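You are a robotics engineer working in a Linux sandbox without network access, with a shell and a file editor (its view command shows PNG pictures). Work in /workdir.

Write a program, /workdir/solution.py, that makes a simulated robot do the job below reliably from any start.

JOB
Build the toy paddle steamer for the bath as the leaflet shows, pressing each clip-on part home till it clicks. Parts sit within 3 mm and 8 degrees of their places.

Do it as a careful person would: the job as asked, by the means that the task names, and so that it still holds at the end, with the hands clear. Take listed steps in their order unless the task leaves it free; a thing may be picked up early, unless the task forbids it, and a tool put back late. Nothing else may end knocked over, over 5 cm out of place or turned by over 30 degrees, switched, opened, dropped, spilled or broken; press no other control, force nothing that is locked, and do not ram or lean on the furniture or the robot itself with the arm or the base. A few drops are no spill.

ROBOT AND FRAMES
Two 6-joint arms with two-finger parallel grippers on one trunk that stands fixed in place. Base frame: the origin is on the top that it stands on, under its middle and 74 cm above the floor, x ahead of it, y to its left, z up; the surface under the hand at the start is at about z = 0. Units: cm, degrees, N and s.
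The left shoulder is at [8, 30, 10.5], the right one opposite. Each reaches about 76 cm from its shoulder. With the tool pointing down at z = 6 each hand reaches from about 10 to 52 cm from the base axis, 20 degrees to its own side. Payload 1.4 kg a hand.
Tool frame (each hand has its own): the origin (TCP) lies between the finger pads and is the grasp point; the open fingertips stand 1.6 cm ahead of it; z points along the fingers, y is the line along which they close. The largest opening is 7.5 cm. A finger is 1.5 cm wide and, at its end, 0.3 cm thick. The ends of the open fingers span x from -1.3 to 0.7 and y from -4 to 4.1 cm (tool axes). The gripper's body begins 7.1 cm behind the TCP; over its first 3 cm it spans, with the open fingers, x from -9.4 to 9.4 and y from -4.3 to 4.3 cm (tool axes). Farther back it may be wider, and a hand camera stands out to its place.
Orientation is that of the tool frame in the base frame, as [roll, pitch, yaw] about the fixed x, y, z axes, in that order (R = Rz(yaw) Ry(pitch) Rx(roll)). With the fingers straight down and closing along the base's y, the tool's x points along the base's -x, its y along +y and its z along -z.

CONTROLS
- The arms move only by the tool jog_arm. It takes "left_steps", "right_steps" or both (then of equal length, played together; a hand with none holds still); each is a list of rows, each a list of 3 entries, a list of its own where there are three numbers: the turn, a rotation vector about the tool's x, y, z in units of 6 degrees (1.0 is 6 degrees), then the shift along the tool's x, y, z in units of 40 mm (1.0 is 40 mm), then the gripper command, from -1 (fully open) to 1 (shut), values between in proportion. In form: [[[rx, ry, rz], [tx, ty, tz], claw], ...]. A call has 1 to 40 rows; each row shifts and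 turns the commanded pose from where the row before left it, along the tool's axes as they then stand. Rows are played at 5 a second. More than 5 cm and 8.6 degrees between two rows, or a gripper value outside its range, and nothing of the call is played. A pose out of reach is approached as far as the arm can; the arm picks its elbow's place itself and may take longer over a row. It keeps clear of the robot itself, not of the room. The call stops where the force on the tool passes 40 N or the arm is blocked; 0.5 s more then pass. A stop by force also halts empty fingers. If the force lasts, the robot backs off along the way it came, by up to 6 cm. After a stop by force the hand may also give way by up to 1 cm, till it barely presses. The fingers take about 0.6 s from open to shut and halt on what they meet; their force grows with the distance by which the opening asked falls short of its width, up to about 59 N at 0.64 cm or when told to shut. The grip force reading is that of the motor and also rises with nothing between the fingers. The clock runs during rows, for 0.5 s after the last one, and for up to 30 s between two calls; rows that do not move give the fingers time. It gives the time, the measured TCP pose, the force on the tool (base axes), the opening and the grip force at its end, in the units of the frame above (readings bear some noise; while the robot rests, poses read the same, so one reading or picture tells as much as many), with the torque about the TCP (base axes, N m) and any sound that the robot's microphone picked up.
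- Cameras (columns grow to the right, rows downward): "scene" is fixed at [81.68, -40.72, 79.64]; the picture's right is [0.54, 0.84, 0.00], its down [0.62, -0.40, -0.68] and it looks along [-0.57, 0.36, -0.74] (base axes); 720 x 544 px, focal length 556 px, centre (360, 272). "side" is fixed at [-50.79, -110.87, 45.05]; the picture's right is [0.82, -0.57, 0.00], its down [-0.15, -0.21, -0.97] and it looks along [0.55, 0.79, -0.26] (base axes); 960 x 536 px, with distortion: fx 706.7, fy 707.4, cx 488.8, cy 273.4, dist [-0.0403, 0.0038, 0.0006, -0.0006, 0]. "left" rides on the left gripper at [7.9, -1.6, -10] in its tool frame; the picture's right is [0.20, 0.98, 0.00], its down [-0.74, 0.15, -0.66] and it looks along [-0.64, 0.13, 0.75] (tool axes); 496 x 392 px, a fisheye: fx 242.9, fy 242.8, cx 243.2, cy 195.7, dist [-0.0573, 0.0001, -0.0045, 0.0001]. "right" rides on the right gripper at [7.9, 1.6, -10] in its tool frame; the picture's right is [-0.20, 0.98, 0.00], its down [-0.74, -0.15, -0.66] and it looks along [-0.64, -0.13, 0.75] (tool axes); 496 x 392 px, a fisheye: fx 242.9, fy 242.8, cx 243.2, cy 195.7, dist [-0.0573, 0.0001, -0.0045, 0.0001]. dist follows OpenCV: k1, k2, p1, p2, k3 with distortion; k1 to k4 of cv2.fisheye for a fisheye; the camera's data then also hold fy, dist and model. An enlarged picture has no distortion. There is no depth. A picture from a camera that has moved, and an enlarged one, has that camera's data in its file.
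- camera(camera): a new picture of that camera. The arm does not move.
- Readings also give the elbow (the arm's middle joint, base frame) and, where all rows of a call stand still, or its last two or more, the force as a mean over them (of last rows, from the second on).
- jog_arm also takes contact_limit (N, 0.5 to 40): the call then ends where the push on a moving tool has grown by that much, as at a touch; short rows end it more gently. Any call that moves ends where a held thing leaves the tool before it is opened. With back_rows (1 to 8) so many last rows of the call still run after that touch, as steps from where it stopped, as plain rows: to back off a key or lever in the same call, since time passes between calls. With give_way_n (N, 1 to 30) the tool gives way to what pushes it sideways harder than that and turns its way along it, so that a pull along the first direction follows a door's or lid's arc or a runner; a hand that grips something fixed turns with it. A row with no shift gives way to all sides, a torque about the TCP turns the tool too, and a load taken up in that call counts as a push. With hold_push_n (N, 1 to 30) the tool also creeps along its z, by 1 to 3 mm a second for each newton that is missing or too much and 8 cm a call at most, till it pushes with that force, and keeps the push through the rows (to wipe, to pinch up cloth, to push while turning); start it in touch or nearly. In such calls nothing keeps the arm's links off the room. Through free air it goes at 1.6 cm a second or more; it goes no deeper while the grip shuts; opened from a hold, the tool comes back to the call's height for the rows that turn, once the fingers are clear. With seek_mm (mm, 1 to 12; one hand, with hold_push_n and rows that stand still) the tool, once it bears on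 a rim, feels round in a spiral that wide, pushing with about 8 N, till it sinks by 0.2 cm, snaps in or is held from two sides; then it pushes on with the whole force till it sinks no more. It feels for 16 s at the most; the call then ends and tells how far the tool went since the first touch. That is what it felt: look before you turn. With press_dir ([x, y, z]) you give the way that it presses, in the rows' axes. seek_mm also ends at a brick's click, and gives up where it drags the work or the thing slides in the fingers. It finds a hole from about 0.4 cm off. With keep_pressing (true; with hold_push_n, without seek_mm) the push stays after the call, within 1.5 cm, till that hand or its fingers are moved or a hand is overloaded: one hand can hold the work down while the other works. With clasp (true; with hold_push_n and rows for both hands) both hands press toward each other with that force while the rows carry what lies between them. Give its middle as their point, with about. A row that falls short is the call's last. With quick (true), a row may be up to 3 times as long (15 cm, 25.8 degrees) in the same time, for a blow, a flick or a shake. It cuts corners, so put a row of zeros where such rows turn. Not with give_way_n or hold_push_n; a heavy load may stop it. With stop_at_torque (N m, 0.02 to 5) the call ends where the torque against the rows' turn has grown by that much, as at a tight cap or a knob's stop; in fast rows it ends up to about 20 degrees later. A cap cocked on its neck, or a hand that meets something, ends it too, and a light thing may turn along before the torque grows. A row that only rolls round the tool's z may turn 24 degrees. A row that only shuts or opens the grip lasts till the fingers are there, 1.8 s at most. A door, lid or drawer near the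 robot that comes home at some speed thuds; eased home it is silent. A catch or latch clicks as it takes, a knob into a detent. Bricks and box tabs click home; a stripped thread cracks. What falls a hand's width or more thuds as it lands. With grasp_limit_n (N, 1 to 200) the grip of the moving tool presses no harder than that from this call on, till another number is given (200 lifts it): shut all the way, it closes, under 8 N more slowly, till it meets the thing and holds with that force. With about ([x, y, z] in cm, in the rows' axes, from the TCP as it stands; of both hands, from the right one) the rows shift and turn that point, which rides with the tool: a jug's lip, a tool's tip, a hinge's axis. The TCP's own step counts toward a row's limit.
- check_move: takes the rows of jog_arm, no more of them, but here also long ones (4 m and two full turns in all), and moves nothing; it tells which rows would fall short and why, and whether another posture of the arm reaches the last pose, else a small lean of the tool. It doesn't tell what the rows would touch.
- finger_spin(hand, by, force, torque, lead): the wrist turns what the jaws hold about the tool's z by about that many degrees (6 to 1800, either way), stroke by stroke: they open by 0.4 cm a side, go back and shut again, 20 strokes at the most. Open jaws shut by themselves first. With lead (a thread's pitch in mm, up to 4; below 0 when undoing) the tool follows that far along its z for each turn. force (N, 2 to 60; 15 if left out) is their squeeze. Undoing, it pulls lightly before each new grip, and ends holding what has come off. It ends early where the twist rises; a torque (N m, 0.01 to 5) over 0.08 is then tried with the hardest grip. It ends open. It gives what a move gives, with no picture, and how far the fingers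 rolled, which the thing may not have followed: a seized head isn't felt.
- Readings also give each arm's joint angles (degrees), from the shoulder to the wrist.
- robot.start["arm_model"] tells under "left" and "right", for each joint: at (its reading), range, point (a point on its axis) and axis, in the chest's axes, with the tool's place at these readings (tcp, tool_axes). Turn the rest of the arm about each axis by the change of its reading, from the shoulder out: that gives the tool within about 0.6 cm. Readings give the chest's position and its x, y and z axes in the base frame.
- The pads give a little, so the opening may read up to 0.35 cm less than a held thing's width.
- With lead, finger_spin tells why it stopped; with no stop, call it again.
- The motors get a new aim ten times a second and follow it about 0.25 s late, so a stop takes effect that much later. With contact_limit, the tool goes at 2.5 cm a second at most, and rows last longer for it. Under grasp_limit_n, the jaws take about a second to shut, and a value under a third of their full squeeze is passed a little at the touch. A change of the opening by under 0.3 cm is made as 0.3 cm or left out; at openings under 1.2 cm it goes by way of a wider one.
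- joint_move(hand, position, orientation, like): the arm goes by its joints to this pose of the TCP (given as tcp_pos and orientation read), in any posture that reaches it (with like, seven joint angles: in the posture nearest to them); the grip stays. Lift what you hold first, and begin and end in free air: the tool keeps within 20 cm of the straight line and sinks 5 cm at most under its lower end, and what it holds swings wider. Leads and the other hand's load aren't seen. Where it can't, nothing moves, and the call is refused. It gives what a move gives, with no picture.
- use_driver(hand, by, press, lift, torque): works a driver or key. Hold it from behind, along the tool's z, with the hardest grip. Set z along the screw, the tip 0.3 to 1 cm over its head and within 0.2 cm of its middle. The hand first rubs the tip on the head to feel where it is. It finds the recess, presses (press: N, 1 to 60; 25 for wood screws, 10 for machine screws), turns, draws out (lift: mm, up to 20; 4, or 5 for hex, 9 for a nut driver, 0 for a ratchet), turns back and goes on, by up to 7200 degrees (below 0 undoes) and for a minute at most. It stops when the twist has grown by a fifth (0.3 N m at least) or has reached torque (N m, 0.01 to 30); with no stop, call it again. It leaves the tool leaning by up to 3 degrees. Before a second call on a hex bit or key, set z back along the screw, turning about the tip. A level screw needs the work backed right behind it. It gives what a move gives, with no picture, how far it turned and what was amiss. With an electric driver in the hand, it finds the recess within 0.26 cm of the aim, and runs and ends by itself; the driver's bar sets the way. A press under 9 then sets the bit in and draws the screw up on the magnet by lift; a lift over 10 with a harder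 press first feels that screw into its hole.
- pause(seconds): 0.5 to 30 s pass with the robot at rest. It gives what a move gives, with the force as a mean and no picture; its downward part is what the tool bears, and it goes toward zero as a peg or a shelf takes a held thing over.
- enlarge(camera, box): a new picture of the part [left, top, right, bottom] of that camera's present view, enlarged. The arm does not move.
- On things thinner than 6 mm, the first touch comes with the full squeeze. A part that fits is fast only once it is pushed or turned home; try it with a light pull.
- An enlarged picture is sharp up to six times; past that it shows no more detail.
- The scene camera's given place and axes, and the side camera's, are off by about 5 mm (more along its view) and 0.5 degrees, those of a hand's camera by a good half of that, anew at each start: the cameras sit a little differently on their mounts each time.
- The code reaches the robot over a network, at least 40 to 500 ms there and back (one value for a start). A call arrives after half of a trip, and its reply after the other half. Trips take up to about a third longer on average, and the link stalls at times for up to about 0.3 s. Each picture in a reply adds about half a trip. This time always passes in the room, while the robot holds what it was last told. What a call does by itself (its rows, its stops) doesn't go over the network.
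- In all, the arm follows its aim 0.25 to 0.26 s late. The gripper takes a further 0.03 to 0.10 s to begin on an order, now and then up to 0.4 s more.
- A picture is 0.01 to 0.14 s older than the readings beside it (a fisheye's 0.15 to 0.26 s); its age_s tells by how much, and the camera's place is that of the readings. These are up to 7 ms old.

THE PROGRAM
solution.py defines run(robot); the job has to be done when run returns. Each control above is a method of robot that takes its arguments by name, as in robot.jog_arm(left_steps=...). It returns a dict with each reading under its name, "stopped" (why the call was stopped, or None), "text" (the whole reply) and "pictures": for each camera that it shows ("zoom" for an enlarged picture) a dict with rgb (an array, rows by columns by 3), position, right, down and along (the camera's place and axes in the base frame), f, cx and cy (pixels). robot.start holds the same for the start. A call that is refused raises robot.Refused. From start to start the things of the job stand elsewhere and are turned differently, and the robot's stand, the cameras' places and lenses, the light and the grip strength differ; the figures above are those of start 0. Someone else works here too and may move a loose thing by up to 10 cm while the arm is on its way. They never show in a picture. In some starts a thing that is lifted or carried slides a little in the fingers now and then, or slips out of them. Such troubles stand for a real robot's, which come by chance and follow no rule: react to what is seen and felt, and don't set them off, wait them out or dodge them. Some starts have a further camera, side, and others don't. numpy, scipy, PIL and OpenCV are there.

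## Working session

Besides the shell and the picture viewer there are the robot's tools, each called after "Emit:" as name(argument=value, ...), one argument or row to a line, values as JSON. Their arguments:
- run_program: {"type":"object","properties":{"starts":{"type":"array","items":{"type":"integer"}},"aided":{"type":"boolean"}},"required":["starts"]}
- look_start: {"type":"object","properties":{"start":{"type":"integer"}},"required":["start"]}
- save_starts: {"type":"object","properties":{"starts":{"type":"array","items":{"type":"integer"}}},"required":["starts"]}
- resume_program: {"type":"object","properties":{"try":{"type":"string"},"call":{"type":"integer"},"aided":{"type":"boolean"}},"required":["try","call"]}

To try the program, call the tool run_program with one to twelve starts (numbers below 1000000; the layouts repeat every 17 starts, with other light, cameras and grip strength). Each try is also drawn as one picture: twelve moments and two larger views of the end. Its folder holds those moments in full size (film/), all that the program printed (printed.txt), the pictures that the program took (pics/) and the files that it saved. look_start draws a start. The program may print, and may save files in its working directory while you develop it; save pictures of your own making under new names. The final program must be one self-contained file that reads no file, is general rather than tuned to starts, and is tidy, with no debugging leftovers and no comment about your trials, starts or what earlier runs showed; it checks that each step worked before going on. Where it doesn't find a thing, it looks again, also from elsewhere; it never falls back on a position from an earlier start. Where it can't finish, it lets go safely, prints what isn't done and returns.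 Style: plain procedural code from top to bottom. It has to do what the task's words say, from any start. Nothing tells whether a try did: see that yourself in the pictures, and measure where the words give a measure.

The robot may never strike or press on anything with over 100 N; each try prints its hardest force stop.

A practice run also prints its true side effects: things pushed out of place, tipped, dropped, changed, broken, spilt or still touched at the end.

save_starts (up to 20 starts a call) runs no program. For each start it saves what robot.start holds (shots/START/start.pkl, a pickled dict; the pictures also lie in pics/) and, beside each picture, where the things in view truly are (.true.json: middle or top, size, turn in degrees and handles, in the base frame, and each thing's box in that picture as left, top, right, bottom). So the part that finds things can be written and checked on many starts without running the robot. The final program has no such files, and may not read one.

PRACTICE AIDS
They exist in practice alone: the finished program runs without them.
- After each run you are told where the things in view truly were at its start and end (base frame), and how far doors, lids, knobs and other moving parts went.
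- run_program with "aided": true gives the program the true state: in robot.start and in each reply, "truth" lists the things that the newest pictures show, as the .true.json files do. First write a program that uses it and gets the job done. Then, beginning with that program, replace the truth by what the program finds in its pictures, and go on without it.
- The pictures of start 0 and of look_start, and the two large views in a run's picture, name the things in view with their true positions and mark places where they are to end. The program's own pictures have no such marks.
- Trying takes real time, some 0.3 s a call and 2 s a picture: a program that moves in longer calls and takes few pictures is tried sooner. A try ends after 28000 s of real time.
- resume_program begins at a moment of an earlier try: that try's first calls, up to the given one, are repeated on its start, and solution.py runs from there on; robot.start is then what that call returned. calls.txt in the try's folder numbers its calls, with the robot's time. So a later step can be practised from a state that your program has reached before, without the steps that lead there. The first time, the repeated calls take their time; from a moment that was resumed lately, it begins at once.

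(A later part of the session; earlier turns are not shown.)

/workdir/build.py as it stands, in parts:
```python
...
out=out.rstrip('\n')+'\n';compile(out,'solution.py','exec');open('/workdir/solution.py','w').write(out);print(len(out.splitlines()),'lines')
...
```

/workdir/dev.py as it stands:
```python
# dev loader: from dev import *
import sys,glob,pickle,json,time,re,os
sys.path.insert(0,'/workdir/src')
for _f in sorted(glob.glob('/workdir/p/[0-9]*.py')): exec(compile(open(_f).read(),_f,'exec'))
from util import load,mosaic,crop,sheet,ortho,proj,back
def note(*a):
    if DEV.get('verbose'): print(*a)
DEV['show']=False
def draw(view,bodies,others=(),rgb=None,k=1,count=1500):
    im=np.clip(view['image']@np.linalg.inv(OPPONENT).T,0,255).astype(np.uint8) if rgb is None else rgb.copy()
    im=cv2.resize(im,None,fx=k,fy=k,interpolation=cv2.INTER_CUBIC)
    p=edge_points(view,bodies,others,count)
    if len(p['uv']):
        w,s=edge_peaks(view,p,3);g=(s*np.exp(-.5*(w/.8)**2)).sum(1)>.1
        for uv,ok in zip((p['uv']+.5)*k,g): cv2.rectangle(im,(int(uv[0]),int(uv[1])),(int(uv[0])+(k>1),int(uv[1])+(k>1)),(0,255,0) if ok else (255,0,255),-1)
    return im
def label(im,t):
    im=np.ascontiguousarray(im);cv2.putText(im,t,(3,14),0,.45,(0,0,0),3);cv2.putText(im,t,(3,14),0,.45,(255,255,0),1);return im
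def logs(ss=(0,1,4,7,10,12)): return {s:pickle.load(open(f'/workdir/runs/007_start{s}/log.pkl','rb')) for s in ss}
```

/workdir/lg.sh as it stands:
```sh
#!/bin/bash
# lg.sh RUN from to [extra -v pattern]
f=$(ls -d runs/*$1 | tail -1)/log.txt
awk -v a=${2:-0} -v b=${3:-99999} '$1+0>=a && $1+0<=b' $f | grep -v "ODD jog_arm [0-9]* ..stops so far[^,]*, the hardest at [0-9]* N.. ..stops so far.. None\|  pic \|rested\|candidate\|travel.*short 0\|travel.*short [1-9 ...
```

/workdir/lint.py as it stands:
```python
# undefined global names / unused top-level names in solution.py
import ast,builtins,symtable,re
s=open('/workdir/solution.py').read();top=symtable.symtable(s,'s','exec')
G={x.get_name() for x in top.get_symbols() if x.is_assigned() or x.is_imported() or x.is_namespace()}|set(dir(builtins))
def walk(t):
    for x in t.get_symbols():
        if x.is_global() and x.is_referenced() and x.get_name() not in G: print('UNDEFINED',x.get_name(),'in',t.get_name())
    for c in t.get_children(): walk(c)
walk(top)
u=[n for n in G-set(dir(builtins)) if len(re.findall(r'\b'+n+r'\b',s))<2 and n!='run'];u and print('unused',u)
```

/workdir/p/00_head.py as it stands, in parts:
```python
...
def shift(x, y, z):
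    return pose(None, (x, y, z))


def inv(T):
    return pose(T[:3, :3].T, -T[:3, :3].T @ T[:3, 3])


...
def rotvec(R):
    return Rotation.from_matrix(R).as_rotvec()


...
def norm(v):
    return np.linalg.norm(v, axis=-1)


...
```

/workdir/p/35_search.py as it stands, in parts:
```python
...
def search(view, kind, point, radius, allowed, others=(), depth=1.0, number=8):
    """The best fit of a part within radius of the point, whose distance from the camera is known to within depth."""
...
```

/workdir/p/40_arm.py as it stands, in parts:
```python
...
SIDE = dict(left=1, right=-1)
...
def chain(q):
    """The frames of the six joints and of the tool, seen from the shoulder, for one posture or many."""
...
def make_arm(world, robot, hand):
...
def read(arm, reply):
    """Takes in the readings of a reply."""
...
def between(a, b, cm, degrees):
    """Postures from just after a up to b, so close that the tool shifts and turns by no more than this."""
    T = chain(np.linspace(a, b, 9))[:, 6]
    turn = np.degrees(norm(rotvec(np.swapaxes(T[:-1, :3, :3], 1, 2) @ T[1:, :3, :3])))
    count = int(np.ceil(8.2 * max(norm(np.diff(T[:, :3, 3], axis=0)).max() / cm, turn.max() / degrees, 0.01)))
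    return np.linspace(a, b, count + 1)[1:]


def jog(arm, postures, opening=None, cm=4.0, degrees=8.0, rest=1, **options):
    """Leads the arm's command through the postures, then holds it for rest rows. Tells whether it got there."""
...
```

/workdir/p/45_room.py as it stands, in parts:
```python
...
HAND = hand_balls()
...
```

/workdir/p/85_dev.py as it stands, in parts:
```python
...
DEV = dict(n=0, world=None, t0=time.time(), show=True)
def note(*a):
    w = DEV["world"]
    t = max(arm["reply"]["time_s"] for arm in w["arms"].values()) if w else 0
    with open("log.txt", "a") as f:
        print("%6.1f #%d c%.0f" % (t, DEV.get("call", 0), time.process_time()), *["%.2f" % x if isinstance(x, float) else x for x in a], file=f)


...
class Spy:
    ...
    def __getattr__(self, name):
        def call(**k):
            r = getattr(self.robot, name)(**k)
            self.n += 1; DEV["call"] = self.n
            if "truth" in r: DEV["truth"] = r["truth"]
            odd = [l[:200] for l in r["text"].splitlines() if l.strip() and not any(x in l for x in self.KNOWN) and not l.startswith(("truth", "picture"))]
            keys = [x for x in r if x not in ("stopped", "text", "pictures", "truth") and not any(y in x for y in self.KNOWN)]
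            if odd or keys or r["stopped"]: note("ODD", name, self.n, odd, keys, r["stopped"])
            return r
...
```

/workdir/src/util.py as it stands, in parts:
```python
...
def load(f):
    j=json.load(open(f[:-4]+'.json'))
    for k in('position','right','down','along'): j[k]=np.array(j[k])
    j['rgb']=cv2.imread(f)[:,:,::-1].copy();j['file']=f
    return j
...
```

View /workdir/v/s.jpg

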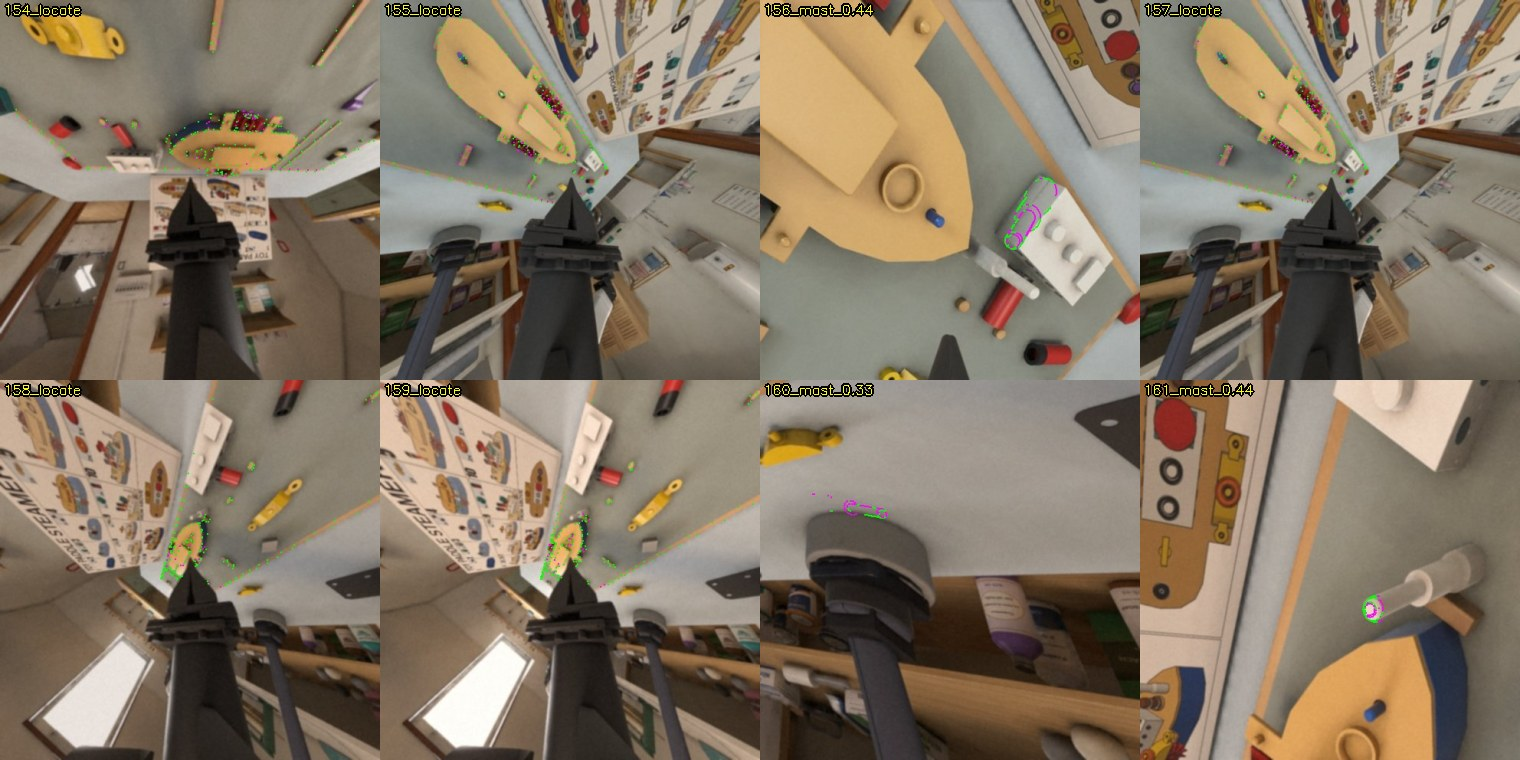

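```bash
cd /workdir; cat p/35_search.py; sed -n 1,108p p/10_mesh.py
```

```text
# ---------------------------------------------------------------- finding parts in pictures

# hue, its tolerance and the least saturation of each coloured material
HUES = dict(blue=(218, 16, 0.35), green=(132, 24, 0.25), red=(359, 11, 0.4), tan=(39, 11, 0.27), cream=(50, 14, 0.22),
            brown=(20, 10, 0.33), yellow=(48, 9, 0.5), teal=(180, 17, 0.35), orange=(25, 9, 0.55),
            purple=(275, 24, 0.2), wood=(30, 10, 0.27))


def rise(x, middle, width):
    return 0.5 + 0.5 * np.tanh((x - middle) / width)


def likeness(image, colour):
    """How much each pixel looks like the material, 0 to 1."""
    rgb = np.clip(image @ np.linalg.inv(OPPONENT).T, 0, 255).reshape(-1, image.shape[-2], 3)
    hue, saturation, value = np.moveaxis(cv2.cvtColor(rgb, cv2.COLOR_RGB2HSV).reshape(image.shape), -1, 0)
    saturation = saturation * value / (value + 8)
    if colour in HUES:
        middle, width, least = HUES[colour]
        return rise(-np.abs((hue - middle + 180) % 360 - 180), -width, 0.4 * width) * rise(saturation, least, 0.07)
    if colour in ("black", "glass", "none", "hand"):
        return rise(-value, -75, 25) * rise(-saturation * value, -30, 12)
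    return rise(-saturation, -0.3, 0.07) * rise(value, 110 if colour == "white" else 35, 40 if colour == "white" else 15)


def looking(direction):
    """Camera axes with z along the direction."""
    return turn_between([0, 0, 1], unit(direction))


def aimed(view, point, scale, half):
    """The view turned toward a point, at scale pixels per cm there and half pixels to each side."""
    to = point - view["T"][:3, 3]
    T = pose(view["T"][:3, :3] @ looking(to @ view["T"][:3, :3]), view["T"][:3, 3])
    new = dict(T=T, f=scale * norm(to), c=np.array([half, half], float), size=np.array([2 * half + 1] * 2))
    over = int(np.clip(np.ceil(view["f"] / new["f"]), 1, 4))
    fine = (np.arange((2 * half + 1) * over) + 0.5) / over - 0.5
    uv = pixels(view, rays(new, np.stack(np.meshgrid(fine, fine), -1)) @ (view["T"][:3, :3].T @ T[:3, :3]).T)
    new["image"] = cv2.resize(sample(view["image"], uv), tuple(new["size"]), interpolation=cv2.INTER_AREA)
    return new


def body_points(view, bodies, others, count):
    """A grid of pixels on the bodies, with the colour that each should show."""
    corners = np.vstack([project(view, apply(T, shape["V"])) for shape, T in bodies])
    low, high = np.maximum(corners.min(0), 0), np.minimum(corners.max(0), view["size"] - 1)
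    if (high <= low).any():
        return np.zeros((0, 2)), np.zeros(0, int)
    step = np.sqrt(np.prod(high - low) / count)
    uv = np.stack(np.meshgrid(*[np.arange(a + 0.43 * step, b, step) for a, b in zip(low, high)]), -1).reshape(-1, 2)
    depth, colour, _ = cast(view, bodies, uv)
    keep = (colour >= 0) & (depth <= cast(view, others, uv)[0])
    return uv[keep], colour[keep]


def beyond(points, distance):
    """Pixels just outside the outline, with the colour just inside it."""
    outline = points["behind"].any(1) & points["border"]
    side = points["behind"][outline, 1].astype(int)
    uv = points["uv"][outline] + distance * (2 * side[:, None] - 1) * points["across"][outline]
    return uv, points["colour"][outline][np.arange(len(side)), 1 - side]


TEMPLATE_RADIUS = 18
TEMPLATES = {}


def templates(kind):
    """The part's edges and colours as seen from all round: (axes, pixels, edge angles, colours, weights) each."""
    if kind not in TEMPLATES:
        shape, TEMPLATES[kind] = SHAPES[kind], []
        k = np.arange(160) + 0.5
        z, a = 1 - k / 80, k * 2.39996
        directions = np.c_[np.sqrt(1 - z * z) * np.cos(a), np.sqrt(1 - z * z) * np.sin(a), z]
        if kind in ROUND:
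            directions = np.array([ry(a)[:, 2] for a in range(5, 180, 10)])
        elif kind == "shaft":
            directions = np.array([rx(a)[:, 2] for a in range(-85, 5, 10)])
        for direction in directions:
            axes, far = looking(direction), 40.0
            view = dict(T=pose(axes, shape["middle"] - far * direction), f=4 * TEMPLATE_RADIUS * far / shape["radius"],
                        c=np.array([200.0, 200.0]), size=np.array([401, 401]))
            edges = edge_points(view, [(shape, HERE)], (), 120)
            groups = [(edges["uv"], np.angle(edges["across"] @ [1, 1j]), np.where(edges["border"], 1, 0.4), 48, 0.6)]
            for (uv, colour), count, weight in ((body_points(view, [(shape, HERE)], (), 120), 24, 0.3),
                                                (beyond(edges, 10), 16, -0.15)):
                groups.append((uv, colour, np.ones(len(uv)), count, weight))
            chosen = []
            for uv, what, worth, count, weight in groups:
                pick = np.linspace(0, len(uv) - 1, count).astype(int)
                chosen.append(((uv[pick] - 200) / 4 @ [1, 1j], what[pick], weight * worth[pick] / worth[pick].sum()))
            at, what, weight = zip(*chosen)
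            TEMPLATES[kind].append((axes, np.concatenate(at), what[0], np.concatenate(what[1:]), np.concatenate(weight)))
    return TEMPLATES[kind]


def guesses(view, kind, point, radius, allowed, number):
    """The poses within radius of the point that match the picture best, coarsely."""
    shape = SHAPES[kind]
    scale = TEMPLATE_RADIUS / shape["radius"]
    reach = int(np.ceil(radius * scale / 2)) * 2
    half = reach + TEMPLATE_RADIUS + 6
    small = aimed(view, point, scale, half)
    gx, gy = edge_field(small["image"])
    maps = [cv2.GaussianBlur(cv2.dilate(np.maximum(gx * np.cos(a) + gy * np.sin(a), 0), np.ones((2, 2))), (0, 0), 0.8)
            for a in np.arange(12) * np.pi / 6]
    colours = np.unique(shape["C"])
    maps = np.array(maps + [likeness(small["image"], COLOURS[c]) for c in colours], np.float32)
    side = 2 * half + 1
    grid = np.stack(np.meshgrid(*[np.arange(-reach, reach + 1, 2)] * 2), -1).reshape(-1, 2)
    grid = grid[norm(grid) <= reach + 1]
    offsets, found = (grid[:, 1] + half) * side + grid[:, 0] + half, []
    spins = np.arange(0, 360, 12)
    turns = np.array([small["T"][:3, :3] @ rz(a) for a in spins])
    for axes, at, angles, colour, weight in templates(kind):
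        R = turns @ axes.T
        use = np.flatnonzero(allowed(R))
        if len(use):
            a = np.radians(spins[use])[:, None]
            xy = at * np.exp(1j * a)
            channel = np.c_[np.round((angles + a) * 12 / np.pi).astype(int) % 12,
                            np.tile(12 + np.searchsorted(colours, colour), (len(use), 1))]
            index = (channel * side + np.round(xy.imag).astype(int)) * side + np.round(xy.real).astype(int)
            score = weight.astype(np.float32) @ maps.ravel()[index[:, :, None] + offsets]
            found += zip(score.max(1), R[use], grid[score.argmax(1)])
    chosen = []
    for score, R, uv in sorted(found, key=lambda f: -f[0])[:40 * number]:
        middle = apply(small["T"], rays(small, uv + half) * norm(point - small["T"][:3, 3]))
        T = pose(R, middle - R @ shape["middle"])
        if len(chosen) < number and not any(alike(kind, T, other, 0.3 * shape["radius"], 22) for other in chosen):
            chosen.append(T)
    return chosen


def symmetries(kind):
    """The turns about a part's middle that leave its look as it is; round parts may also spin freely."""
    half_turns = [rz(0), rz(180)]
    if kind == "ballast":
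        return [rz(a) @ rx(b) for a in range(0, 360, 90) for b in (0, 180)]
    if kind == "shaft":
        return [R @ ry(a) for R in half_turns for a in range(0, 360, 30)]
    if kind in ("ring", "barrel"):
        return [rx(0), rx(180)]
    return half_turns if kind in ("motor", "knob", "guard", "wheelhouse") else half_turns[:1]


SYMMETRIES = {kind: np.array(symmetries(kind), float) for kind in SHAPES}


def nearest_twin(kind, T, other):
    """Of the poses that look like T, the one that is turned most like the other."""
    options = T[:3, :3] @ SYMMETRIES[kind]
    if kind in ROUND:
        R = options[np.argmax(options[:, :, 2] @ other[:3, 2])]
        R = turn_between(other[:3, 2], R[:, 2]) @ other[:3, :3]
    else:
        R = options[np.argmax((options * other[:3, :3]).sum((1, 2)))]
    return pose(R, apply(T, SHAPES[kind]["middle"]) - R @ SHAPES[kind]["middle"])


def alike(kind, A, B, move, turn):
    middle = SHAPES[kind]["middle"]
    return (norm(apply(A, middle) - apply(B, middle)) < move
            and angle(nearest_twin(kind, A, B)[:3, :3] @ B[:3, :3].T) < turn)


def colour_match(view, shape, T, others):
    """The share of the part's pixels that have its colour, less a little for that colour just outside it."""
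    def share(uv, colour):
        inside = in_picture(view, uv, 0)
        if inside.sum() < 4:
            return 0.0
        seen, colour = sample(view["image"], uv[inside][None]), colour[inside]
        return sum(likeness(seen[:, colour == c], COLOURS[c]).sum() for c in np.unique(colour)) / len(colour)

    distance = 0.2 * view["f"] / norm(apply(T, shape["middle"]) - view["T"][:3, 3])
    outside = beyond(edge_points(view, [(shape, T)], others, 60), distance)
    return share(*body_points(view, [(shape, T)], others, 150)), share(*outside)


def search(view, kind, point, radius, allowed, others=(), depth=1.0, number=8):
    """The best fit of a part within radius of the point, whose distance from the camera is known to within depth."""
    shape, found = SHAPES[kind], []
    sight = looking(point - view["T"][:3, 3])
    prior = spread(25, 1)
    prior[3:, 3:] = sight @ np.diag(np.array([1.0, 1.0, depth]) ** -2.0) @ sight.T
    for T in guesses(view, kind, point, radius, allowed, number):
        result = fit([view], [(shape, HERE)], T, prior, 0.25 * shape["radius"], others, count=100, rounds=2)
        found.append((result["support"], result["T"], T))
    best = []
    for _, T, mean in sorted(found, key=lambda f: -f[0])[:(number + 1) // 2]:
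        result = fit([view], [(shape, HERE)], T, prior, 0.12 * shape["radius"], others, mean=mean, count=200)
        inside, outside = colour_match(view, shape, result["T"], others)
        plain = kind in ("ballast", "cabin", "mast")
        result["colour"] = inside
        result["score"] = result["support"] * (0.4 + 0.6 * inside) * (1 if plain else 1 - 0.4 * outside)
        best.append(result)
    return max(best, key=lambda r: r["score"], default=dict(score=0.0, support=0.0, points=0, T=None))


# ---------------------------------------------------------------- meshes

COLOURS = ("none", "blue", "green", "steel", "white", "red", "tan", "black", "cream", "brown", "yellow", "teal",
           "orange", "purple", "glass", "wood", "mat", "hand")


def lathe(profile, colours, n=28):
    """A solid of revolution; the profile (radius, height) runs up its outside."""
    a = np.arange(n) * 2 * np.pi / n
    colours = [colours] * len(profile) if isinstance(colours, str) else colours
    V, rings, F, C = [], [], [], []
    for k, (r, z) in enumerate(profile):
        if k and profile[k] == profile[0]:
            rings.append(rings[0])
        elif r == 0:
            rings.append([len(V)] * n)
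            V.append((0, 0, z))
        else:
            rings.append(list(range(len(V), len(V) + n)))
            V.extend(zip(1.004 * r * np.cos(a), 1.004 * r * np.sin(a), [z] * n))
    for low, high, colour in zip(rings, rings[1:], colours):
        for i in range(n):
            for f in ((low[i - 1], low[i], high[i]), (low[i - 1], high[i], high[i - 1])):
                if len(set(f)) == 3:
                    F.append(f)
                    C.append(COLOURS.index(colour))
    return np.array(V, float), np.array(F), np.array(C)


def convex(points, colour):
    V = np.array(points, float)
    hull = ConvexHull(V)
    F = hull.simplices.copy()
    flipped = (np.cross(V[F[:, 1]] - V[F[:, 0]], V[F[:, 2]] - V[F[:, 0]]) * hull.equations[:, :3]).sum(1) < 0
    F[flipped] = F[flipped, ::-1]
    return V, F, np.full(len(F), COLOURS.index(colour))


def prism(outline, z0, z1, colour):
    return convex([(x, y, z) for z in (z0, z1) for x, y in outline], colour)


def slab(outline, y0, y1, colour):
    return convex([(x, y, z) for y in (y0, y1) for x, z in outline], colour)


def box(x0, x1, y0, y1, z0, z1, colour, bevel=0):
    arcs = unit([(u, v, 5 - u - v) for u in range(6) for v in range(6 - u)]) if bevel else np.ones((1, 3))
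    corners = [(x + i * bevel * u, y + j * bevel * v, z + k * bevel * w)
               for x, i in ((x0, 1), (x1, -1)) for y, j in ((y0, 1), (y1, -1)) for z, k in ((z0, 1), (z1, -1))
               for u, v, w in 1 - arcs]
    return convex(corners, colour)


def pin(x, y, r, z0, z1, colour, chamfer=0.08):
    return put(lathe([(0, z0), (r, z0), (r, z1 - chamfer), (r - chamfer, z1), (0, z1)], colour, 20), shift(x, y, 0))


def patch(outline, colour):
    """A flat mark that faces up; its outline runs counter-clockwise."""
    n = len(outline)
    return (np.array([(x, y, 0.003) for x, y in outline]), np.array([(0, i, i + 1) for i in range(1, n - 1)]),
            np.full(n - 2, COLOURS.index(colour)))


def spot(r, colour):
    return patch([(r * np.cos(a), r * np.sin(a)) for a in np.arange(20) * np.pi / 10], colour)


def oblong(w, h, colour):
    return patch([(-w / 2, -h / 2), (w / 2, -h / 2), (w / 2, h / 2), (-w / 2, h / 2)], colour)


def put(solid, T):
    return apply(T, solid[0]), solid[1], solid[2]


def twice(*solids):
    """The solids and their copies turned half round z."""
    return [put(s, pose(rz(a))) for s in solids for a in (0, 180)]


def mirrored(*solids):
    """The solids and their mirror images across y = 0."""
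    return list(solids) + [(V * [1, -1, 1], F[:, ::-1], C) for V, F, C in solids]


def mesh(solids):
    """Joins solids and lists their edges, each with the faces on its two sides."""
    starts = np.cumsum([0] + [len(s[0]) for s in solids])
    V = np.vstack([s[0] for s in solids])
    F = np.vstack([s[1] + k for s, k in zip(solids, starts)])
    C = np.concatenate([s[2] for s in solids])
    cross = np.cross(V[F[:, 1]] - V[F[:, 0]], V[F[:, 2]] - V[F[:, 0]])
    N = unit(cross)
    sides = {}
    for k, (a, b, c) in enumerate(F.tolist()):
        for edge in ((a, b), (b, c), (c, a)):
            sides.setdefault((min(edge), max(edge)), []).append(k)
    E, EF = np.array(list(sides)), np.array([(f[0], f[-1]) for f in sides.values()])
    bend = (N[EF[:, 0]] * N[EF[:, 1]]).sum(1)
    sharp = (bend < 0.94) | (C[EF[:, 0]] != C[EF[:, 1]]) | (EF[:, 0] == EF[:, 1])
    keep = sharp | (bend < 0.9999)
    middle = (V.min(0) + V.max(0)) / 2
    return dict(V=V, F=F, C=C, N=N, area=norm(cross) / 2, E=E[keep], EF=EF[keep], sharp=sharp[keep],
                middle=middle, radius=norm(V - middle).max())
```

```bash
cd /workdir; cat build.py; cat > x/sync.py <<'E'
def run(robot):
    import pickle
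    world = DEV["world"] = dict(robot=robot, parts=[], clicks=0)
    world["arms"] = {h: make_arm(world, robot, h) for h in SIDE}
    left, right = world["arms"].values()
    def txt(r): return [l[:300] for l in r["text"].splitlines() if not l.startswith(("left_", "right_", "chest"))]
    def jm(arm, q):
        T = arm["shoulder"] @ chain(q)[6]
        t = arm["reply"]["time_s"]
        try:
            r = robot.joint_move(hand=arm["hand"], position=T[:3, 3].tolist(), orientation=Rotation.from_matrix(T[:3, :3]).as_euler("xyz", degrees=True).tolist(), like=list(arm["reply"][arm["hand"] + "_joint angles"]))
        except robot.Refused as e:
            note("REFUSED", q, str(e)[:300]); return
        read(arm, r); arm["aim"] = np.array(q, float)
        note("jm", q, "q-aim", arm["q"] - q, "dt %.1f" % (r["time_s"] - t), txt(r))
    N = np.array([0, 0, 5, 70, 0, 0.])
    jog(left, [N, np.array([80, 0, 5, 65, 0, 0])]); jog(right, [N])
    note("q-aim", right["q"] - right["aim"], right["reply"]["right_joint angles"])
    jm(right, right["aim"]); jm(right, right["q"]); jm(right, N + [3, 2, 0, 0, 5, 5]); jm(right, N + [40, 15, -10, -10, 30, 90]); jm(right, N)
    for j, v in ((3, 100), (4, 97), (5, 130)):
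        q = N.copy(); q[j] = v
        path = [right["aim"]] + list(between(right["aim"], q, 4, 8)); path += [path[-1]]
        T = chain(np.array(path))[:, 6]
        rows = [[(np.degrees(rotvec(D[:3, :3])) / 6).tolist(), (D[:3, 3] / 4).tolist(), -1] for D in [inv(a) @ b for a, b in zip(T, T[1:])]]
        read(right, robot.jog_arm(right_steps=rows)); note("limit", j, len(rows), right["q"], txt(right["reply"]), [k for k in right["reply"] if "_" not in k])
        right["aim"] = right["q"]; jog(right, [N]); note("   back", right["q"] - N)
        jm(right, N)
    rng = np.random.default_rng(0); out = []
    while len(out) < 450:
        q = rng.uniform([-60, -40, -60, 0, -60, -115], [110, 70, 70, 86, 60, 115])
        T = right["shoulder"] @ chain(q)[6]
        if not (1 < T[2, 3] < 20 and T[2, 2] < -0.5 and (T[1, 3] > -25 or T[0, 3] < 22) and 0 < T[0, 3] < 45): continue
        mid = np.r_[q[0], -10, 0, 45, 0, 0]
        path = [N] + list(between(N, mid, 12, 24)) + list(between(mid, q, 5, 12))
        if len(path) > 41: continue
        T = chain(np.array(path))[:, 6]
        rows = [[(np.degrees(rotvec(D[:3, :3])) / 6).tolist(), (D[:3, 3] / 4).tolist(), -1] for D in [inv(a) @ b for a, b in zip(T, T[1:])]]
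        try: t = robot.check_move(right_steps=rows)["text"]
        except robot.Refused as e: t = "REFUSED " + str(e)
        out.append((np.array(path), t))
    pickle.dump(out, open("check.pkl", "wb"))
E
sed -i 's/odd = \[l\[:200\] for l in r\["text"\].splitlines() if l.strip() and not any(x in l for x in self.KNOWN) and not l.startswith(("truth", "picture"))\]/odd = [l[:230] for l in r["text"].splitlines() if l.strip() and not l.startswith(("truth", "picture", "left_", "right_", "chest", "time_s", "stops so far")) and not any(x in l for x in ("of its own", "mean force")) and name != "check_move"]/; /keys = \[x for x in r/d; s/if odd or keys or r\["stopped"\]: note("ODD", name, self.n, odd, keys, r\["stopped"\])/if odd: note("ODD", name, self.n, odd)/' p/85_dev.py; tail -12 p/85_dev.py; python build.py dev x/sync.py
```

```text
import sys,glob,re
# build.py dev [main file] | final
dev=sys.argv[1]=='dev';out=''
files=[f for f in sorted(glob.glob('/workdir/p/[0-8]*.py')) if dev or 'dev' not in f]+[sys.argv[2] if len(sys.argv)>2 else '/workdir/p/90_run.py']
for f in files:
    s=open(f).read().rstrip('\n')+'\n\n\n'
    if not dev: s=''.join(l for l in s.splitlines(True) if '#DEV' not in l)
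    out+=s
import os
if dev: out+='RESUME = %r\n'%(eval(os.environ.get('RES','None')),)
if dev: out+='''_run = run


def run(robot):
    import traceback
    try:
        _run(Spy(robot))
    except Exception:
        note(traceback.format_exc());print("CRASH", traceback.format_exc().splitlines()[-1])
'''
out=out.rstrip('\n')+'\n';compile(out,'solution.py','exec');open('/workdir/solution.py','w').write(out);print(len(out.splitlines()),'lines')
exec(open('/workdir/lint.py').read())
    def __init__(self, robot):
        self.robot, self.start, self.Refused, self.n = robot, robot.start, robot.Refused, 0

    def __getattr__(self, name):
        def call(**k):
            r = getattr(self.robot, name)(**k)
            self.n += 1; DEV["call"] = self.n
            if "truth" in r: DEV["truth"] = r["truth"]
            odd = [l[:230] for l in r["text"].splitlines() if l.strip() and not l.startswith(("truth", "picture", "left_", "right_", "chest", "time_s", "stops so far")) and not any(x in l for x in ("of its own", "mean force")) and name != "check_move"]
            if odd: note("ODD", name, self.n, odd)
            return r
        return call
2404 lines
unused ['set_up', 'do_step', 'press_home', 'save_from_the_boat', 'save', 'restore', 'RESUME']
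```

Emit:
run_program(
  starts=[0],
)

```text
start 0: the program ran to its end; ended at 95 s after 466 calls; force stops 0; side effects: none; picture: runs/026_start0/film.png
truly, at the start (base frame, cm): ballast weight middle [45.0, 27.9, 2.1], turned 72.0 degrees; clockwork motor middle [39.2, 23.4, 3.6], turned 88.0 degrees; paddle shaft middle [38.4, 13.4, 3.5], turned -90.0 degrees; boat deck middle [16.9, -7.8, 1.9], turned -97.0 degrees; life ring middle [15.2, 23.1, 0.4], turned 155.0 degrees; life ring middle [19.9, 8.4, 1.3], turned 30.0 degrees; cargo barrel middle [38.0, 33.7, 0.8], turned 1.0 degrees; lookout basket middle [10.6, 14.1, 0.8], turned -42.0 degrees; winding knob middle [34.3, 22.8, 1.5], turned 138.0 degrees; boat cabin middle [40.0, -31.1, 2.9], turned -90.0 degrees; paddle guard middle [26.4, -29.5, 2.4], turned -90.0 degrees; boat funnel middle [43.5, -23.3, 1.9], turned 44.0 degrees; paddle guard middle [20.5, -36.0, 2.1], turned 71.0 degrees; boat funnel middle [45.8, -36.0, 1.8], turned -117.0 degrees; wheelhouse middle [24.9, -49.4, 1.3], turned 92.0 degrees; wheelhouse roof middle [31.4, -46.8, 1.4], turned -131.0 degrees
truly, at the end (base frame, cm): ballast weight middle [45.0, 27.9, 2.1], turned 72.0 degrees; clockwork motor middle [39.2, 23.4, 3.6], turned 88.0 degrees; paddle shaft middle [38.4, 13.4, 3.5], turned -90.0 degrees; boat deck middle [16.9, -7.8, 1.9], turned -97.0 degrees; life ring middle [15.2, 23.1, 0.4], turned 155.0 degrees; life ring middle [19.9, 8.4, 1.3], turned 30.0 degrees; cargo barrel middle [38.0, 33.7, 0.8], turned 1.0 degrees; lookout basket middle [10.6, 14.1, 0.8], turned -42.0 degrees; winding knob middle [34.3, 22.8, 1.5], turned 138.0 degrees; boat cabin middle [40.0, -31.1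, 2.9], turned -90.0 degrees; paddle guard middle [26.4, -29.5, 2.4], turned -90.0 degrees; boat funnel middle [43.5, -23.3, 1.9], turned 44.0 degrees; paddle guard middle [20.5, -36.0, 2.1], turned 71.0 degrees; boat funnel middle [45.8, -36.0, 1.8], turned -117.0 degrees; wheelhouse middle [24.9, -49.4, 1.3], turned 92.0 degrees; wheelhouse roof middle [31.4, -46.8, 1.4], turned -131.0 degrees
```

```bash
cd /workdir; cut -c1-520 runs/026_start0/log.txt | grep -v ODD | head -30; python - <<'E'
import pickle,collections,re
o=pickle.load(open('/workdir/runs/026_start0/check.pkl','rb'))
c=collections.Counter(re.sub(r'-?\d+(\.\d+)?','N',t)[:260] for p,t in o)
for k,v in c.most_common(6): print(v,repr(k))
E
```

```text
   4.8 #2 c0 q-aim [ 0.04  0.52 -0.44  1.22  0.2   0.43] [0.0, 0.5, 0.0, 94.6, 71.2, 89.8, 0.4]
   5.7 #3 c0 jm [ 0.  0.  5. 70.  0.  0.] q-aim [ 0.    0.51 -0.51  1.    0.2   0.39] dt 0.9 ['time_s: 5.7']
   6.6 #4 c0 jm [ 0.    0.51  4.49 71.    0.2   0.39] q-aim [ 0.02  0.03  0.08 -0.01  0.1   0.02] dt 0.9 ['time_s: 6.6']
   7.4 #5 c0 jm [ 3.  2.  5. 70.  5.  5.] q-aim [ 0.   -0.21 -0.09  0.6  -1.09 -0.98] dt 0.8 ['time_s: 7.4']
   8.8 #6 c0 jm [40. 15. -5. 60. 30. 90.] q-aim [-0.06 -0.44  0.44  0.42 -1.29 -3.37] dt 1.4 ['time_s: 8.8']
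  10.2 #7 c0 jm [ 0.  0.  5. 70.  0.  0.] q-aim [ 0.26  0.15 -0.04 -0.79  0.91  3.53] dt 1.4 ['time_s: 10.2']
  11.4 #8 c0 limit 3 5 [-0.09 -0.05  5.11 86.54  0.31  0.31] ['time_s: 11.4', 'right hand out of reach, approached as far as the arm can: row 3 (row 3: joint 4 at its end (1 is at the shoulder); short by 2.0 cm and 5.0 degrees)', "right joints allow a turn about the tool's z of: [60.0, -60.0]"] ['stopped', 'text', 'right hand out of reach, approached as far as the arm can', "right joints allow a turn about the tool's z of", 'chest position', 'chest axes', 'pictures']
  12.9 #9 c0    back [ 0.08 -0.05 -0.11  1.96  0.06  0.18]
  13.8 #10 c0 jm [ 0.  0.  5. 70.  0.  0.] q-aim [ 0.24 -0.01 -0.11  0.82  0.07  0.14] dt 0.9 ['time_s: 13.8']
  16.8 #11 c0 limit 4 14 [ 0.02 -1.53  6.86 65.48 86.01  4.39] ['time_s: 16.8', 'right hand out of reach, approached as far as the arm can: row 12 (row 12: joint 5 at its end (1 is at the shoulder); short by 0.4 cm and 2.0 degrees)', "right joints allow a turn about the tool's z of: [130.0, -140.0]"] ['stopped', 'text', 'right hand out of reach, approached as far as the arm can', "right joints allow a turn about the tool's z of", 'chest position', 'chest axes', 'pictures']
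  20.0 #12 c0    back [ 0.05  0.18 -0.47 -0.42  2.43  0.24]
  20.9 #13 c0 jm [ 0.  0.  5. 70.  0.  0.] q-aim [-0.12  0.08 -0.03 -0.36  0.75  0.17] dt 0.9 ['time_s: 20.9']
  24.7 #14 c0 limit 5 18 [ -0.36   0.18   4.83  69.81   0.25 116.8 ] ['time_s: 24.7', 'right hand out of reach, approached as far as the arm can: row 16 (row 16: joint 6 at its end (1 is at the shoulder); short by 0.3 cm and 4.0 degrees)', "right joints allow a turn about the tool's z of: [0.0, -240.0]"] ['stopped', 'text', 'right hand out of reach, approached as far as the arm can', "right joints allow a turn about the tool's z of", 'chest position', 'chest axes', 'pictures']
  28.8 #15 c0    back [-0.12  0.11 -0.01 -0.22  0.18  1.91]
  29.6 #16 c0 jm [ 0.  0.  5. 70.  0.  0.] q-aim [-0.21  0.22 -0.1  -0.12  0.27  0.47] dt 0.8 ['time_s: 29.6']
309 'every row is in reach'
17 "right hand would fall short: row N (row N: the arm would meet the robot's body; short by N cm and N degrees; no clear posture reaches the last pose from here; it does with the tool turned by [N, N, N] degrees about the base axes)"
13 "right hand would fall short: row N, N (row N: the arm would meet the robot's body; short by N cm and N degrees; no clear posture reaches the last pose from here)"
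11 "right hand would fall short: row N, N (row N: the arm would meet the robot's body; short by N cm and N degrees; no clear posture reaches the last pose from here; it does with the tool turned by [N, N, N] degrees about the base axes)"
10 "right hand would fall short: row N, N, N (row N: the arm would meet the robot's body; short by N cm and N degrees; no clear posture reaches the last pose from here)"
7 "right hand would fall short: row N (row N: the arm would meet the robot's body; short by N cm and N degrees; no clear posture reaches the last pose from here)"
```

```bash
cd /workdir; cat > /tmp/d.py <<'E'
import sys;sys.path.insert(0,'/workdir')
from dev import *
import pickle,re
o=pickle.load(open('/workdir/runs/026_start0/check.pkl','rb'))
S=shift(6,-30,10.5)
good=[];bad=[]
for p,t in o:
    m=re.search(r'\(row (\d+): ([^;]*);',t)
    if not m: good+=list(p[-6:]);continue
    k=int(m[1]); 
    good+=list(p[max(k-5,0):k]); bad.append((p[k],m[2]))
def balls(q):
    F=S@chain(q);T=F[:,6]
    local=HAND[:,:3]+np.outer(7.5*HAND[:,4],[0,1,0])
    h=local@np.swapaxes(T[:,:3,:3],1,2)+T[:,None,:3,3]
    sh,el,wr,ha=(F[:,j,None,:3,3] for j in (1,2,3,4))
    a=np.concatenate([el+np.linspace(0,1,6)[:,None]*(wr-el),ha],1)
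    return np.concatenate([h,a],1),np.r_[HAND[:,3],[4.8]*7],F
def seg(B,r,a,b):
    a,b=np.array(a,float),np.array(b,float);s=np.clip((B-a)@(b-a)/((b-a)@(b-a)),0,1)
    return (norm(B-a-s[...,None]*(b-a))-r).min(1)
def feats(q):
    B,r,F=balls(q);n=len(HAND)
    sh,el=F[:,1,None,:3,3],F[:,2,None,:3,3]
    s=np.clip(((B[:,:n]-sh)*(el-sh)).sum(-1,keepdims=True)/26.4**2,-0.4,1)
    own=(norm(B[:,:n]-sh-s*(el-sh))-r[:n]).min(1)
    return np.c_[seg(B,r,(0,0,0),(0,0,12)),seg(B,r,(0,0,12),(-15,0,45)),seg(B,r,(6,30,0),(6.3,32,37)),own,F[:,6,:3,3]]
G=feats(np.array(good));Bd=feats(np.array([b[0] for b in bad]))
print('good min',np.sort(G[:,:4],0)[[0,2,5,10,20]].round(1))
import collections;print(collections.Counter(b[1] for b in bad))
for f,b in sorted(zip(Bd.tolist(),bad),key=lambda x:-min(x[0][0]-6,x[0][1]-6,x[0][2]-6,x[0][3]-5))[:22]: print(np.round(f,1),b[0].round(),b[1][-12:])
E
python /tmp/d.py
```

```text
good min [[ 1.4  0.9  2.8 -1. ]
 [ 1.9  1.3  3.4  1.5]
 [ 2.   1.7  4.1  2.3]
 [ 3.   1.9  5.   3.2]
 [ 3.5  2.4  6.   3.9]]
Counter({"the arm would meet the robot's body": 125, 'the arm would meet the other arm': 16})
[ 11.6  14.8  37.7   9.5   7.9 -11.6   2.6] [32.  6. 61. 44. 49. 50.] robot's body
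[ 36.3  31.4  58.9   7.5   7.4 -45.1   2.2] [-48.   1.  50.  72. -45. 113.] robot's body
[  9.8   9.8  35.8   7.5  21.1 -17.8   6.8] [ 85.  -5.  53.  62. -41. -73.] robot's body
[ 12.   12.   36.4   7.5   7.4 -16.7   2. ] [ 56.  -1.  49.  67.  36. -75.] robot's body
[  9.8   9.4  34.3   6.1  21.2 -18.7   3.8] [ 81.   4.  53.  64. -36. -95.] robot's body
[ 34.3  28.6  56.7   6.    2.3 -48.6   5.9] [-49.  -5.  61.  55. -47. -70.] robot's body
[  8.9   8.6  32.5   5.9  13.  -20.6   6.6] [ 86.  -0.  42.  76. -15. -31.] robot's body
[ 14.9  15.6  40.8   5.7   8.7 -18.9   2.4] [51.  0. 48. 64.  9. 30.] robot's body
[13.5 12.9  6.1 30.2 16.1 32.7  1. ] [ 74.  53. -18.   8.  39. -78.] robot's body
[ 39.   38.3  64.1   5.    6.7 -45.5   3.4] [-38.  19.  48.  64. -41. -15.] robot's body
[ 11.4  11.8  37.1   5.    7.2 -16.8   3.5] [ 79. -18.  51.  62.  -7.  50.] robot's body
[ 5.4  5.9 27.3 16.1  4.8 -4.3  5.3] [ 70.  -1.  38.  52.  49. -74.] robot's body
[10.1  8.   5.2 17.5 21.1 20.7  6.7] [ 85.  61. -56.  68. -42.   7.] he other arm
[ 30.5  23.5  56.2   4.2  16.7 -42.5   8.9] [ -9. -32.  53.  71. -23. -89.] robot's body
[ 29.   24.4  54.2   4.2  11.  -38.    4.2] [-34. -16.  52.  73. -27.  68.] robot's body
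[ 27.9  20.4  51.5   4.2   7.1 -44.1   8.8] [-38. -26.  51.  77. -23. -77.] robot's body
[ 14.8  15.   43.4   4.    7.6 -17.1   8.5] [ 26. -29.  56.  71.  35.  22.] robot's body
[ 5.2  4.9 12.9 17.5  2.6  8.   6.2] [ 79.  43. -18.  80.  28.  49.] robot's body
[ 12.5  12.   40.6   3.8   7.1 -18.7   6.3] [ 43. -16.  51.  77.  12.  71.] robot's body
[ 16.3  16.3  37.6   3.8  14.4 -25.1   7.9] [ 60.  -2.  41.  84.  -5. -51.] robot's body
[ 13.3  13.3  39.2   3.8  22.7 -23.3   2.3] [ 70.  -2.  62.  38. -50. -15.] robot's body
[ 24.6  16.9  49.    3.7  14.  -43.3   4.4] [-42. -35.  58.  50.  -9. -26.] robot's body
```

```bash
cd /workdir; cat t19.py t20.py cmp.py dev.py rep.py | cut -c1-220; W=170 ./lg.sh 025_start10 2156 2400 'settled\|down \|press [0-9]\|locate\|refit' | head -20
```

```text
# offline run of the planner: t19.py [layouts] [-k kinds]
from cmp import *
import dev
a=sys.argv[1:];kinds=None
if '-k' in a: kinds=a[a.index('-k')+1].split(',');a=a[:a.index('-k')]
def fixed(s):
    w=W(s);tr=truth(s);P=[];B=[]
    for p in w['parts']: p['failed']=0;p['moves']=0
    bad={(2,'ballast'):(36.2,13.4,2.1),(7,'roof'):(49.8,-42.3,1.3),(13,'roof'):(38.2,-55.7,1.7),(15,'roof'):(52,-36.3,1.7)}
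    for p in w['parts'][1:]:
        if (s,p['kind']) in bad: p['T']=shift(*(np.array(bad[s,p['kind']])-SHAPES[p['kind']]['middle']))
        c=middle_of(p['kind'],p['T']);ts=[t for t in tr if NAMES.get(t['name'])==p['kind']]
        t=min(ts,key=lambda t:norm(c-t['centre'])) if ts else None
        if t and norm(c-t['centre'])<5: P.append(p);B.append(t['centre'])
    hx=37.45 if s==0 else 42.45;hy=w['boat'][1,3];hy=np.round((hy+7.5)/5)*5-7.53
    M=w['boat']@inv(pose(rz(-90),(hx,hy,.9)))
    for p,b in zip(P,B): p['T']=shift(*(apply(M,b)-middle_of(p['kind'],p['T'])))@p['T']
    return w
def lean(T): return np.degrees(np.arccos(min(-T[2,2],1)))
txt=['']
def carry(w,m):
    p=m['part'];p['moves']+=1
    txt[0]+='%s%s%.0f(%d>%d)'%('' if p['kind']==txt[1] else '['+p['kind']+']',m['arm']['hand'][0],m['price'],lean(m['start']@m['grasp']),lean(m['end']@m['grasp']))
    p['T']=m['end'];p['seated']=m['last']
dev.carry=carry
if __name__=='__main__':
 for s in [int(x) for x in a] or range(17):
    w=fixed(s);out=[];t0=time.process_time()
    for step in LEAFLET:
        parts=[p for p in w['parts'] if p['kind']==step['kind'] and not p['seated']];txt[:]=['',step['kind']]
        part=parts[0]
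        if not kinds: save_from_the_boat(w,step)
        for k in range(6 if not kinds or step['kind'] in kinds else 0):
            ms=[m for m in (plan_move(w,p,step) for p in parts) if m]
            if not ms:
                if any(clear_the_way(w,p,step,99) for p in parts): continue
                txt[0]+='NONE%s'%np.round(middle_of(part['kind'],part['T']),0);break
            m=min(ms,key=lambda m:m['price']);part=m['part'];carry(w,m)
            if m['last']: break
        part['T'],part['seated']=seat_of(w,step),True
        if txt[0] and (kinds or not re.fullmatch(r'[lr][1-5]\(\d+>[0-4]?\d\)',txt[0])): out.append(step['kind'][:3]+' '+txt[0])
    print(s,'%.0fs'%(time.process_time()-t0),' '.join(out),flush=True)
from t19 import *
def diag(w,part,P,lift,spare,pressed):
    kind=part['kind'];field=room(w,part);G,width,price=grasps(kind)
    T=(P@twins(kind))[:,None]@G
    twin,g=np.nonzero((T[...,2,2]<-.2)&(np.abs(T[...,2,1])<.55));T=T[twin,g]
    own=hand_clearance(own_field(kind,P,-99),T,width[g]+ROOM_TO_TAKE);hc=hand_clearance(field,T,width[g]+spare)
    L=np.degrees(np.arccos(np.clip(-T[:,2,2],-1,1)))
    txt='  n %d own %d hand %d '%(len(T),(own>.03).sum(),((own>.03)&(hc>.04)).sum());res=set()
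    for a in w['arms'].values():
        q=posture(a,T);ok=(own>.03)&(hc>.04)&(leeway(q)>1);ok2=ok&(leeway(posture(a,shift(0,0,lift)@T))>1);ok3=ok2&(arm_clearance(field,frames_of(a,q))>.04)
        txt+='| %s reach %d lift %d arm %d '%(a['hand'],ok.sum(),ok2.sum(),ok3.sum());res|={(int(x)//504,int(x)//7%72*5) for x in g[ok3]}
    d={}
    for b,a in sorted(res):
        l=d.setdefault(b,[])
        if l and l[-1][1]==a-5: l[-1][1]=a
        else: l.append([a,a])
    print(txt,d)
for s,kind,n in eval(sys.argv[1]):
    w=fixed(s);k=[i for i,st in enumerate(LEAFLET) if st['kind']==kind][-1]
    part=[p for p in w['parts'] if p['kind']==kind][n]
    for st in LEAFLET[:k]:
        p=[p for p in w['parts'] if p['kind']==st['kind'] and not p['seated'] and p is not part][0];p['T'],p['seated']=seat_of(w,st),True
    print(s,kind,middle_of(kind,part['T']),'z axis',part['T'][:3,2],'x',part['T'][:3,0])
    diag(w,part,levelled(kind,part['T']),2,1.0,False);diag(w,part,seat_of(w,LEAFLET[k]),LEAFLET[k]['entry']+1.55,.6,True)
# cmp.py run_dir ... : compare world.pkl with truth
from dev import *
NAMES={'ballast weight':'ballast','clockwork motor':'motor','paddle shaft':'shaft','boat deck':'deck','life ring':'ring','cargo barrel':'barrel','lookout basket':'basket','winding knob':'knob','boat cabin':'cabin','paddl
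def truth(s):
    t={}
    for f in glob.glob(f'/workdir/shots/{s%17}/pics/*.true.json'):
        for th in json.load(open(f))['things']: t[(th['name'],tuple(th['centre']))]=th
    return list(t.values())
if __name__=='__main__':
  for d in sys.argv[1:]:
    w=pickle.load(open(d+'/world.pkl','rb'));s=int(d.split('start')[1].strip('/'))
    print(d,'boat',w['boat'][:3,3],np.degrees(np.arctan2(w['boat'][1,0],w['boat'][0,0])))
    tr=truth(s)
    for p in w['parts'][1:]:
        if p['T'] is None: print('  ',p['kind'],'MISSING');continue
        c=apply(p['T'],SHAPES[p['kind']]['middle']);ts=[t for t in tr if NAMES.get(t['name'])==p['kind']]
        t=min(ts,key=lambda t:norm(c-t['centre'])) if ts else None
        print('   %-10s'%p['kind'],c,'tilt %3.0f'%np.degrees(np.arccos(p['T'][2,2])),*(('off',c-t['centre'],'tilt',t.get('tilt')) if t else ()))
def W(s):
    return pickle.load(open(sorted(glob.glob(f'/workdir/runs/0[12][901]_start{s}/world.pkl'))[-1],'rb'))
# dev loader: from dev import *
import sys,glob,pickle,json,time,re,os
sys.path.insert(0,'/workdir/src')
for _f in sorted(glob.glob('/workdir/p/[0-9]*.py')): exec(compile(open(_f).read(),_f,'exec'))
from util import load,mosaic,crop,sheet,ortho,proj,back
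def note(*a):
    if DEV.get('verbose'): print(*a)
DEV['show']=False
def draw(view,bodies,others=(),rgb=None,k=1,count=1500):
    im=np.clip(view['image']@np.linalg.inv(OPPONENT).T,0,255).astype(np.uint8) if rgb is None else rgb.copy()
    im=cv2.resize(im,None,fx=k,fy=k,interpolation=cv2.INTER_CUBIC)
    p=edge_points(view,bodies,others,count)
    if len(p['uv']):
        w,s=edge_peaks(view,p,3);g=(s*np.exp(-.5*(w/.8)**2)).sum(1)>.1
        for uv,ok in zip((p['uv']+.5)*k,g): cv2.rectangle(im,(int(uv[0]),int(uv[1])),(int(uv[0])+(k>1),int(uv[1])+(k>1)),(0,255,0) if ok else (255,0,255),-1)
    return im
def label(im,t):
    im=np.ascontiguousarray(im);cv2.putText(im,t,(3,14),0,.45,(0,0,0),3);cv2.putText(im,t,(3,14),0,.45,(255,255,0),1);return im
def logs(ss=(0,1,4,7,10,12)): return {s:pickle.load(open(f'/workdir/runs/007_start{s}/log.pkl','rb')) for s in ss}
import re
def setfn(text,file='/workdir/p/20_shapes.py'):
    s=open(file).read()
    for t in re.split(r'\n\n\n(?=def )',text.strip('\n')):
        fn=re.match(r'def (\w+)\(',t).group(1);m=re.search(r'^def '+fn+r'\(',s,re.M)
        if m is None: s=s.rstrip('\n')+'\n\n\n'+t+'\n\n\n';continue
        a=m.start();b=s.find('\n\n\n',a);b=len(s.rstrip('\n')) if b<0 else b
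        s=s[:a]+t+s[b:]
    open(file,'w').write(s.rstrip('\n')+'\n\n\n')
def sub(file,a,b,n=1):
    file='/workdir/'+file;s=open(file).read();assert s.count(a)>=1,('missing',a);assert n==0 or s.count(a)==n,(s.count(a),a);open(file,'w').write(s.replace(a,b))
2156.0 #1353 RESULT basket False clicks 0
2156.0 #1353 saved w18.pkl call 1353
2156.0 #1353 STEP 18 flag
2156.0 #1353 plan flag take 3.24 (best 2.88) put 3.64 total 10.27 (seat best 1.45) h 1 g 10 225 4 end 18 24 [43.06 -26.23 13.25] 1.00
2156.0 #1354 ODD jog_arm 1354 ['stops so far: 4, the hardest at 66 N', "stopped in row 8 (right hand): the arm was blocked (arm near the robot's body); the commanded pose
2168.3 #1356 off [-22.73 -28.8 1.66] gap -0.09 spare 2.2 True
2179.7 #1359 off [0.58 -0.85 0.4 ] gap -0.28 spare 2.2 True
2179.7 #1359 NO PLAN flag
2195.5 #1364 plan flag take 3.16 (best 2.65) put 4.23 total 10.76 (seat best 1.44) h 1 g 10 250 4 end 18 24 [43.06 -26.23 13.25] 1.00
2212.0 #1368 off [0.63 -1.09 2.3 ] gap -0.08 spare 2.2 True
2216.1 #1370 off [0.39 -1.1 -0. ] gap -0.13 spare 2.2 True
2219.6 #1372 off [0.03 0.03 0.44] gap -0.20 spare 2.2 True
2219.6 #1372 NO PLAN flag
2225.0 #1376 plan flag take 5.37 (best 2.72) put 3.63 total 12.37 (seat best 1.44) h 1 g 10 225 4 end 18 510 [43.06 -26.23 13.25] 1.00
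2225.0 #1376 plan flag take 5.37 (best 2.72) put 3.63 total 12.37 (seat best 1.44) h 1 g 10 225 4 end 18 510 [43.06 -26.23 13.25] 1.00
2241.7 #1379 off [0.27 -1.3 1.88] gap -0.26 spare 2.2 True
2241.7 #1379 NO PLAN flag
2247.9 #1383 plan flag take 5.19 (best 2.78) put 4.36 total 12.91 (seat best 1.45) h 1 g 10 255 4 end 18 510 [43.06 -26.23 13.25] 1.00
2247.9 #1383 plan flag take 5.19 (best 2.78) put 4.36 total 12.91 (seat best 1.45) h 1 g 10 255 4 end 18 510 [43.06 -26.23 13.25] 1.00
2264.1 #1386 off [0.62 -1.04 2.29] gap -0.07 spare 2.2 True
```

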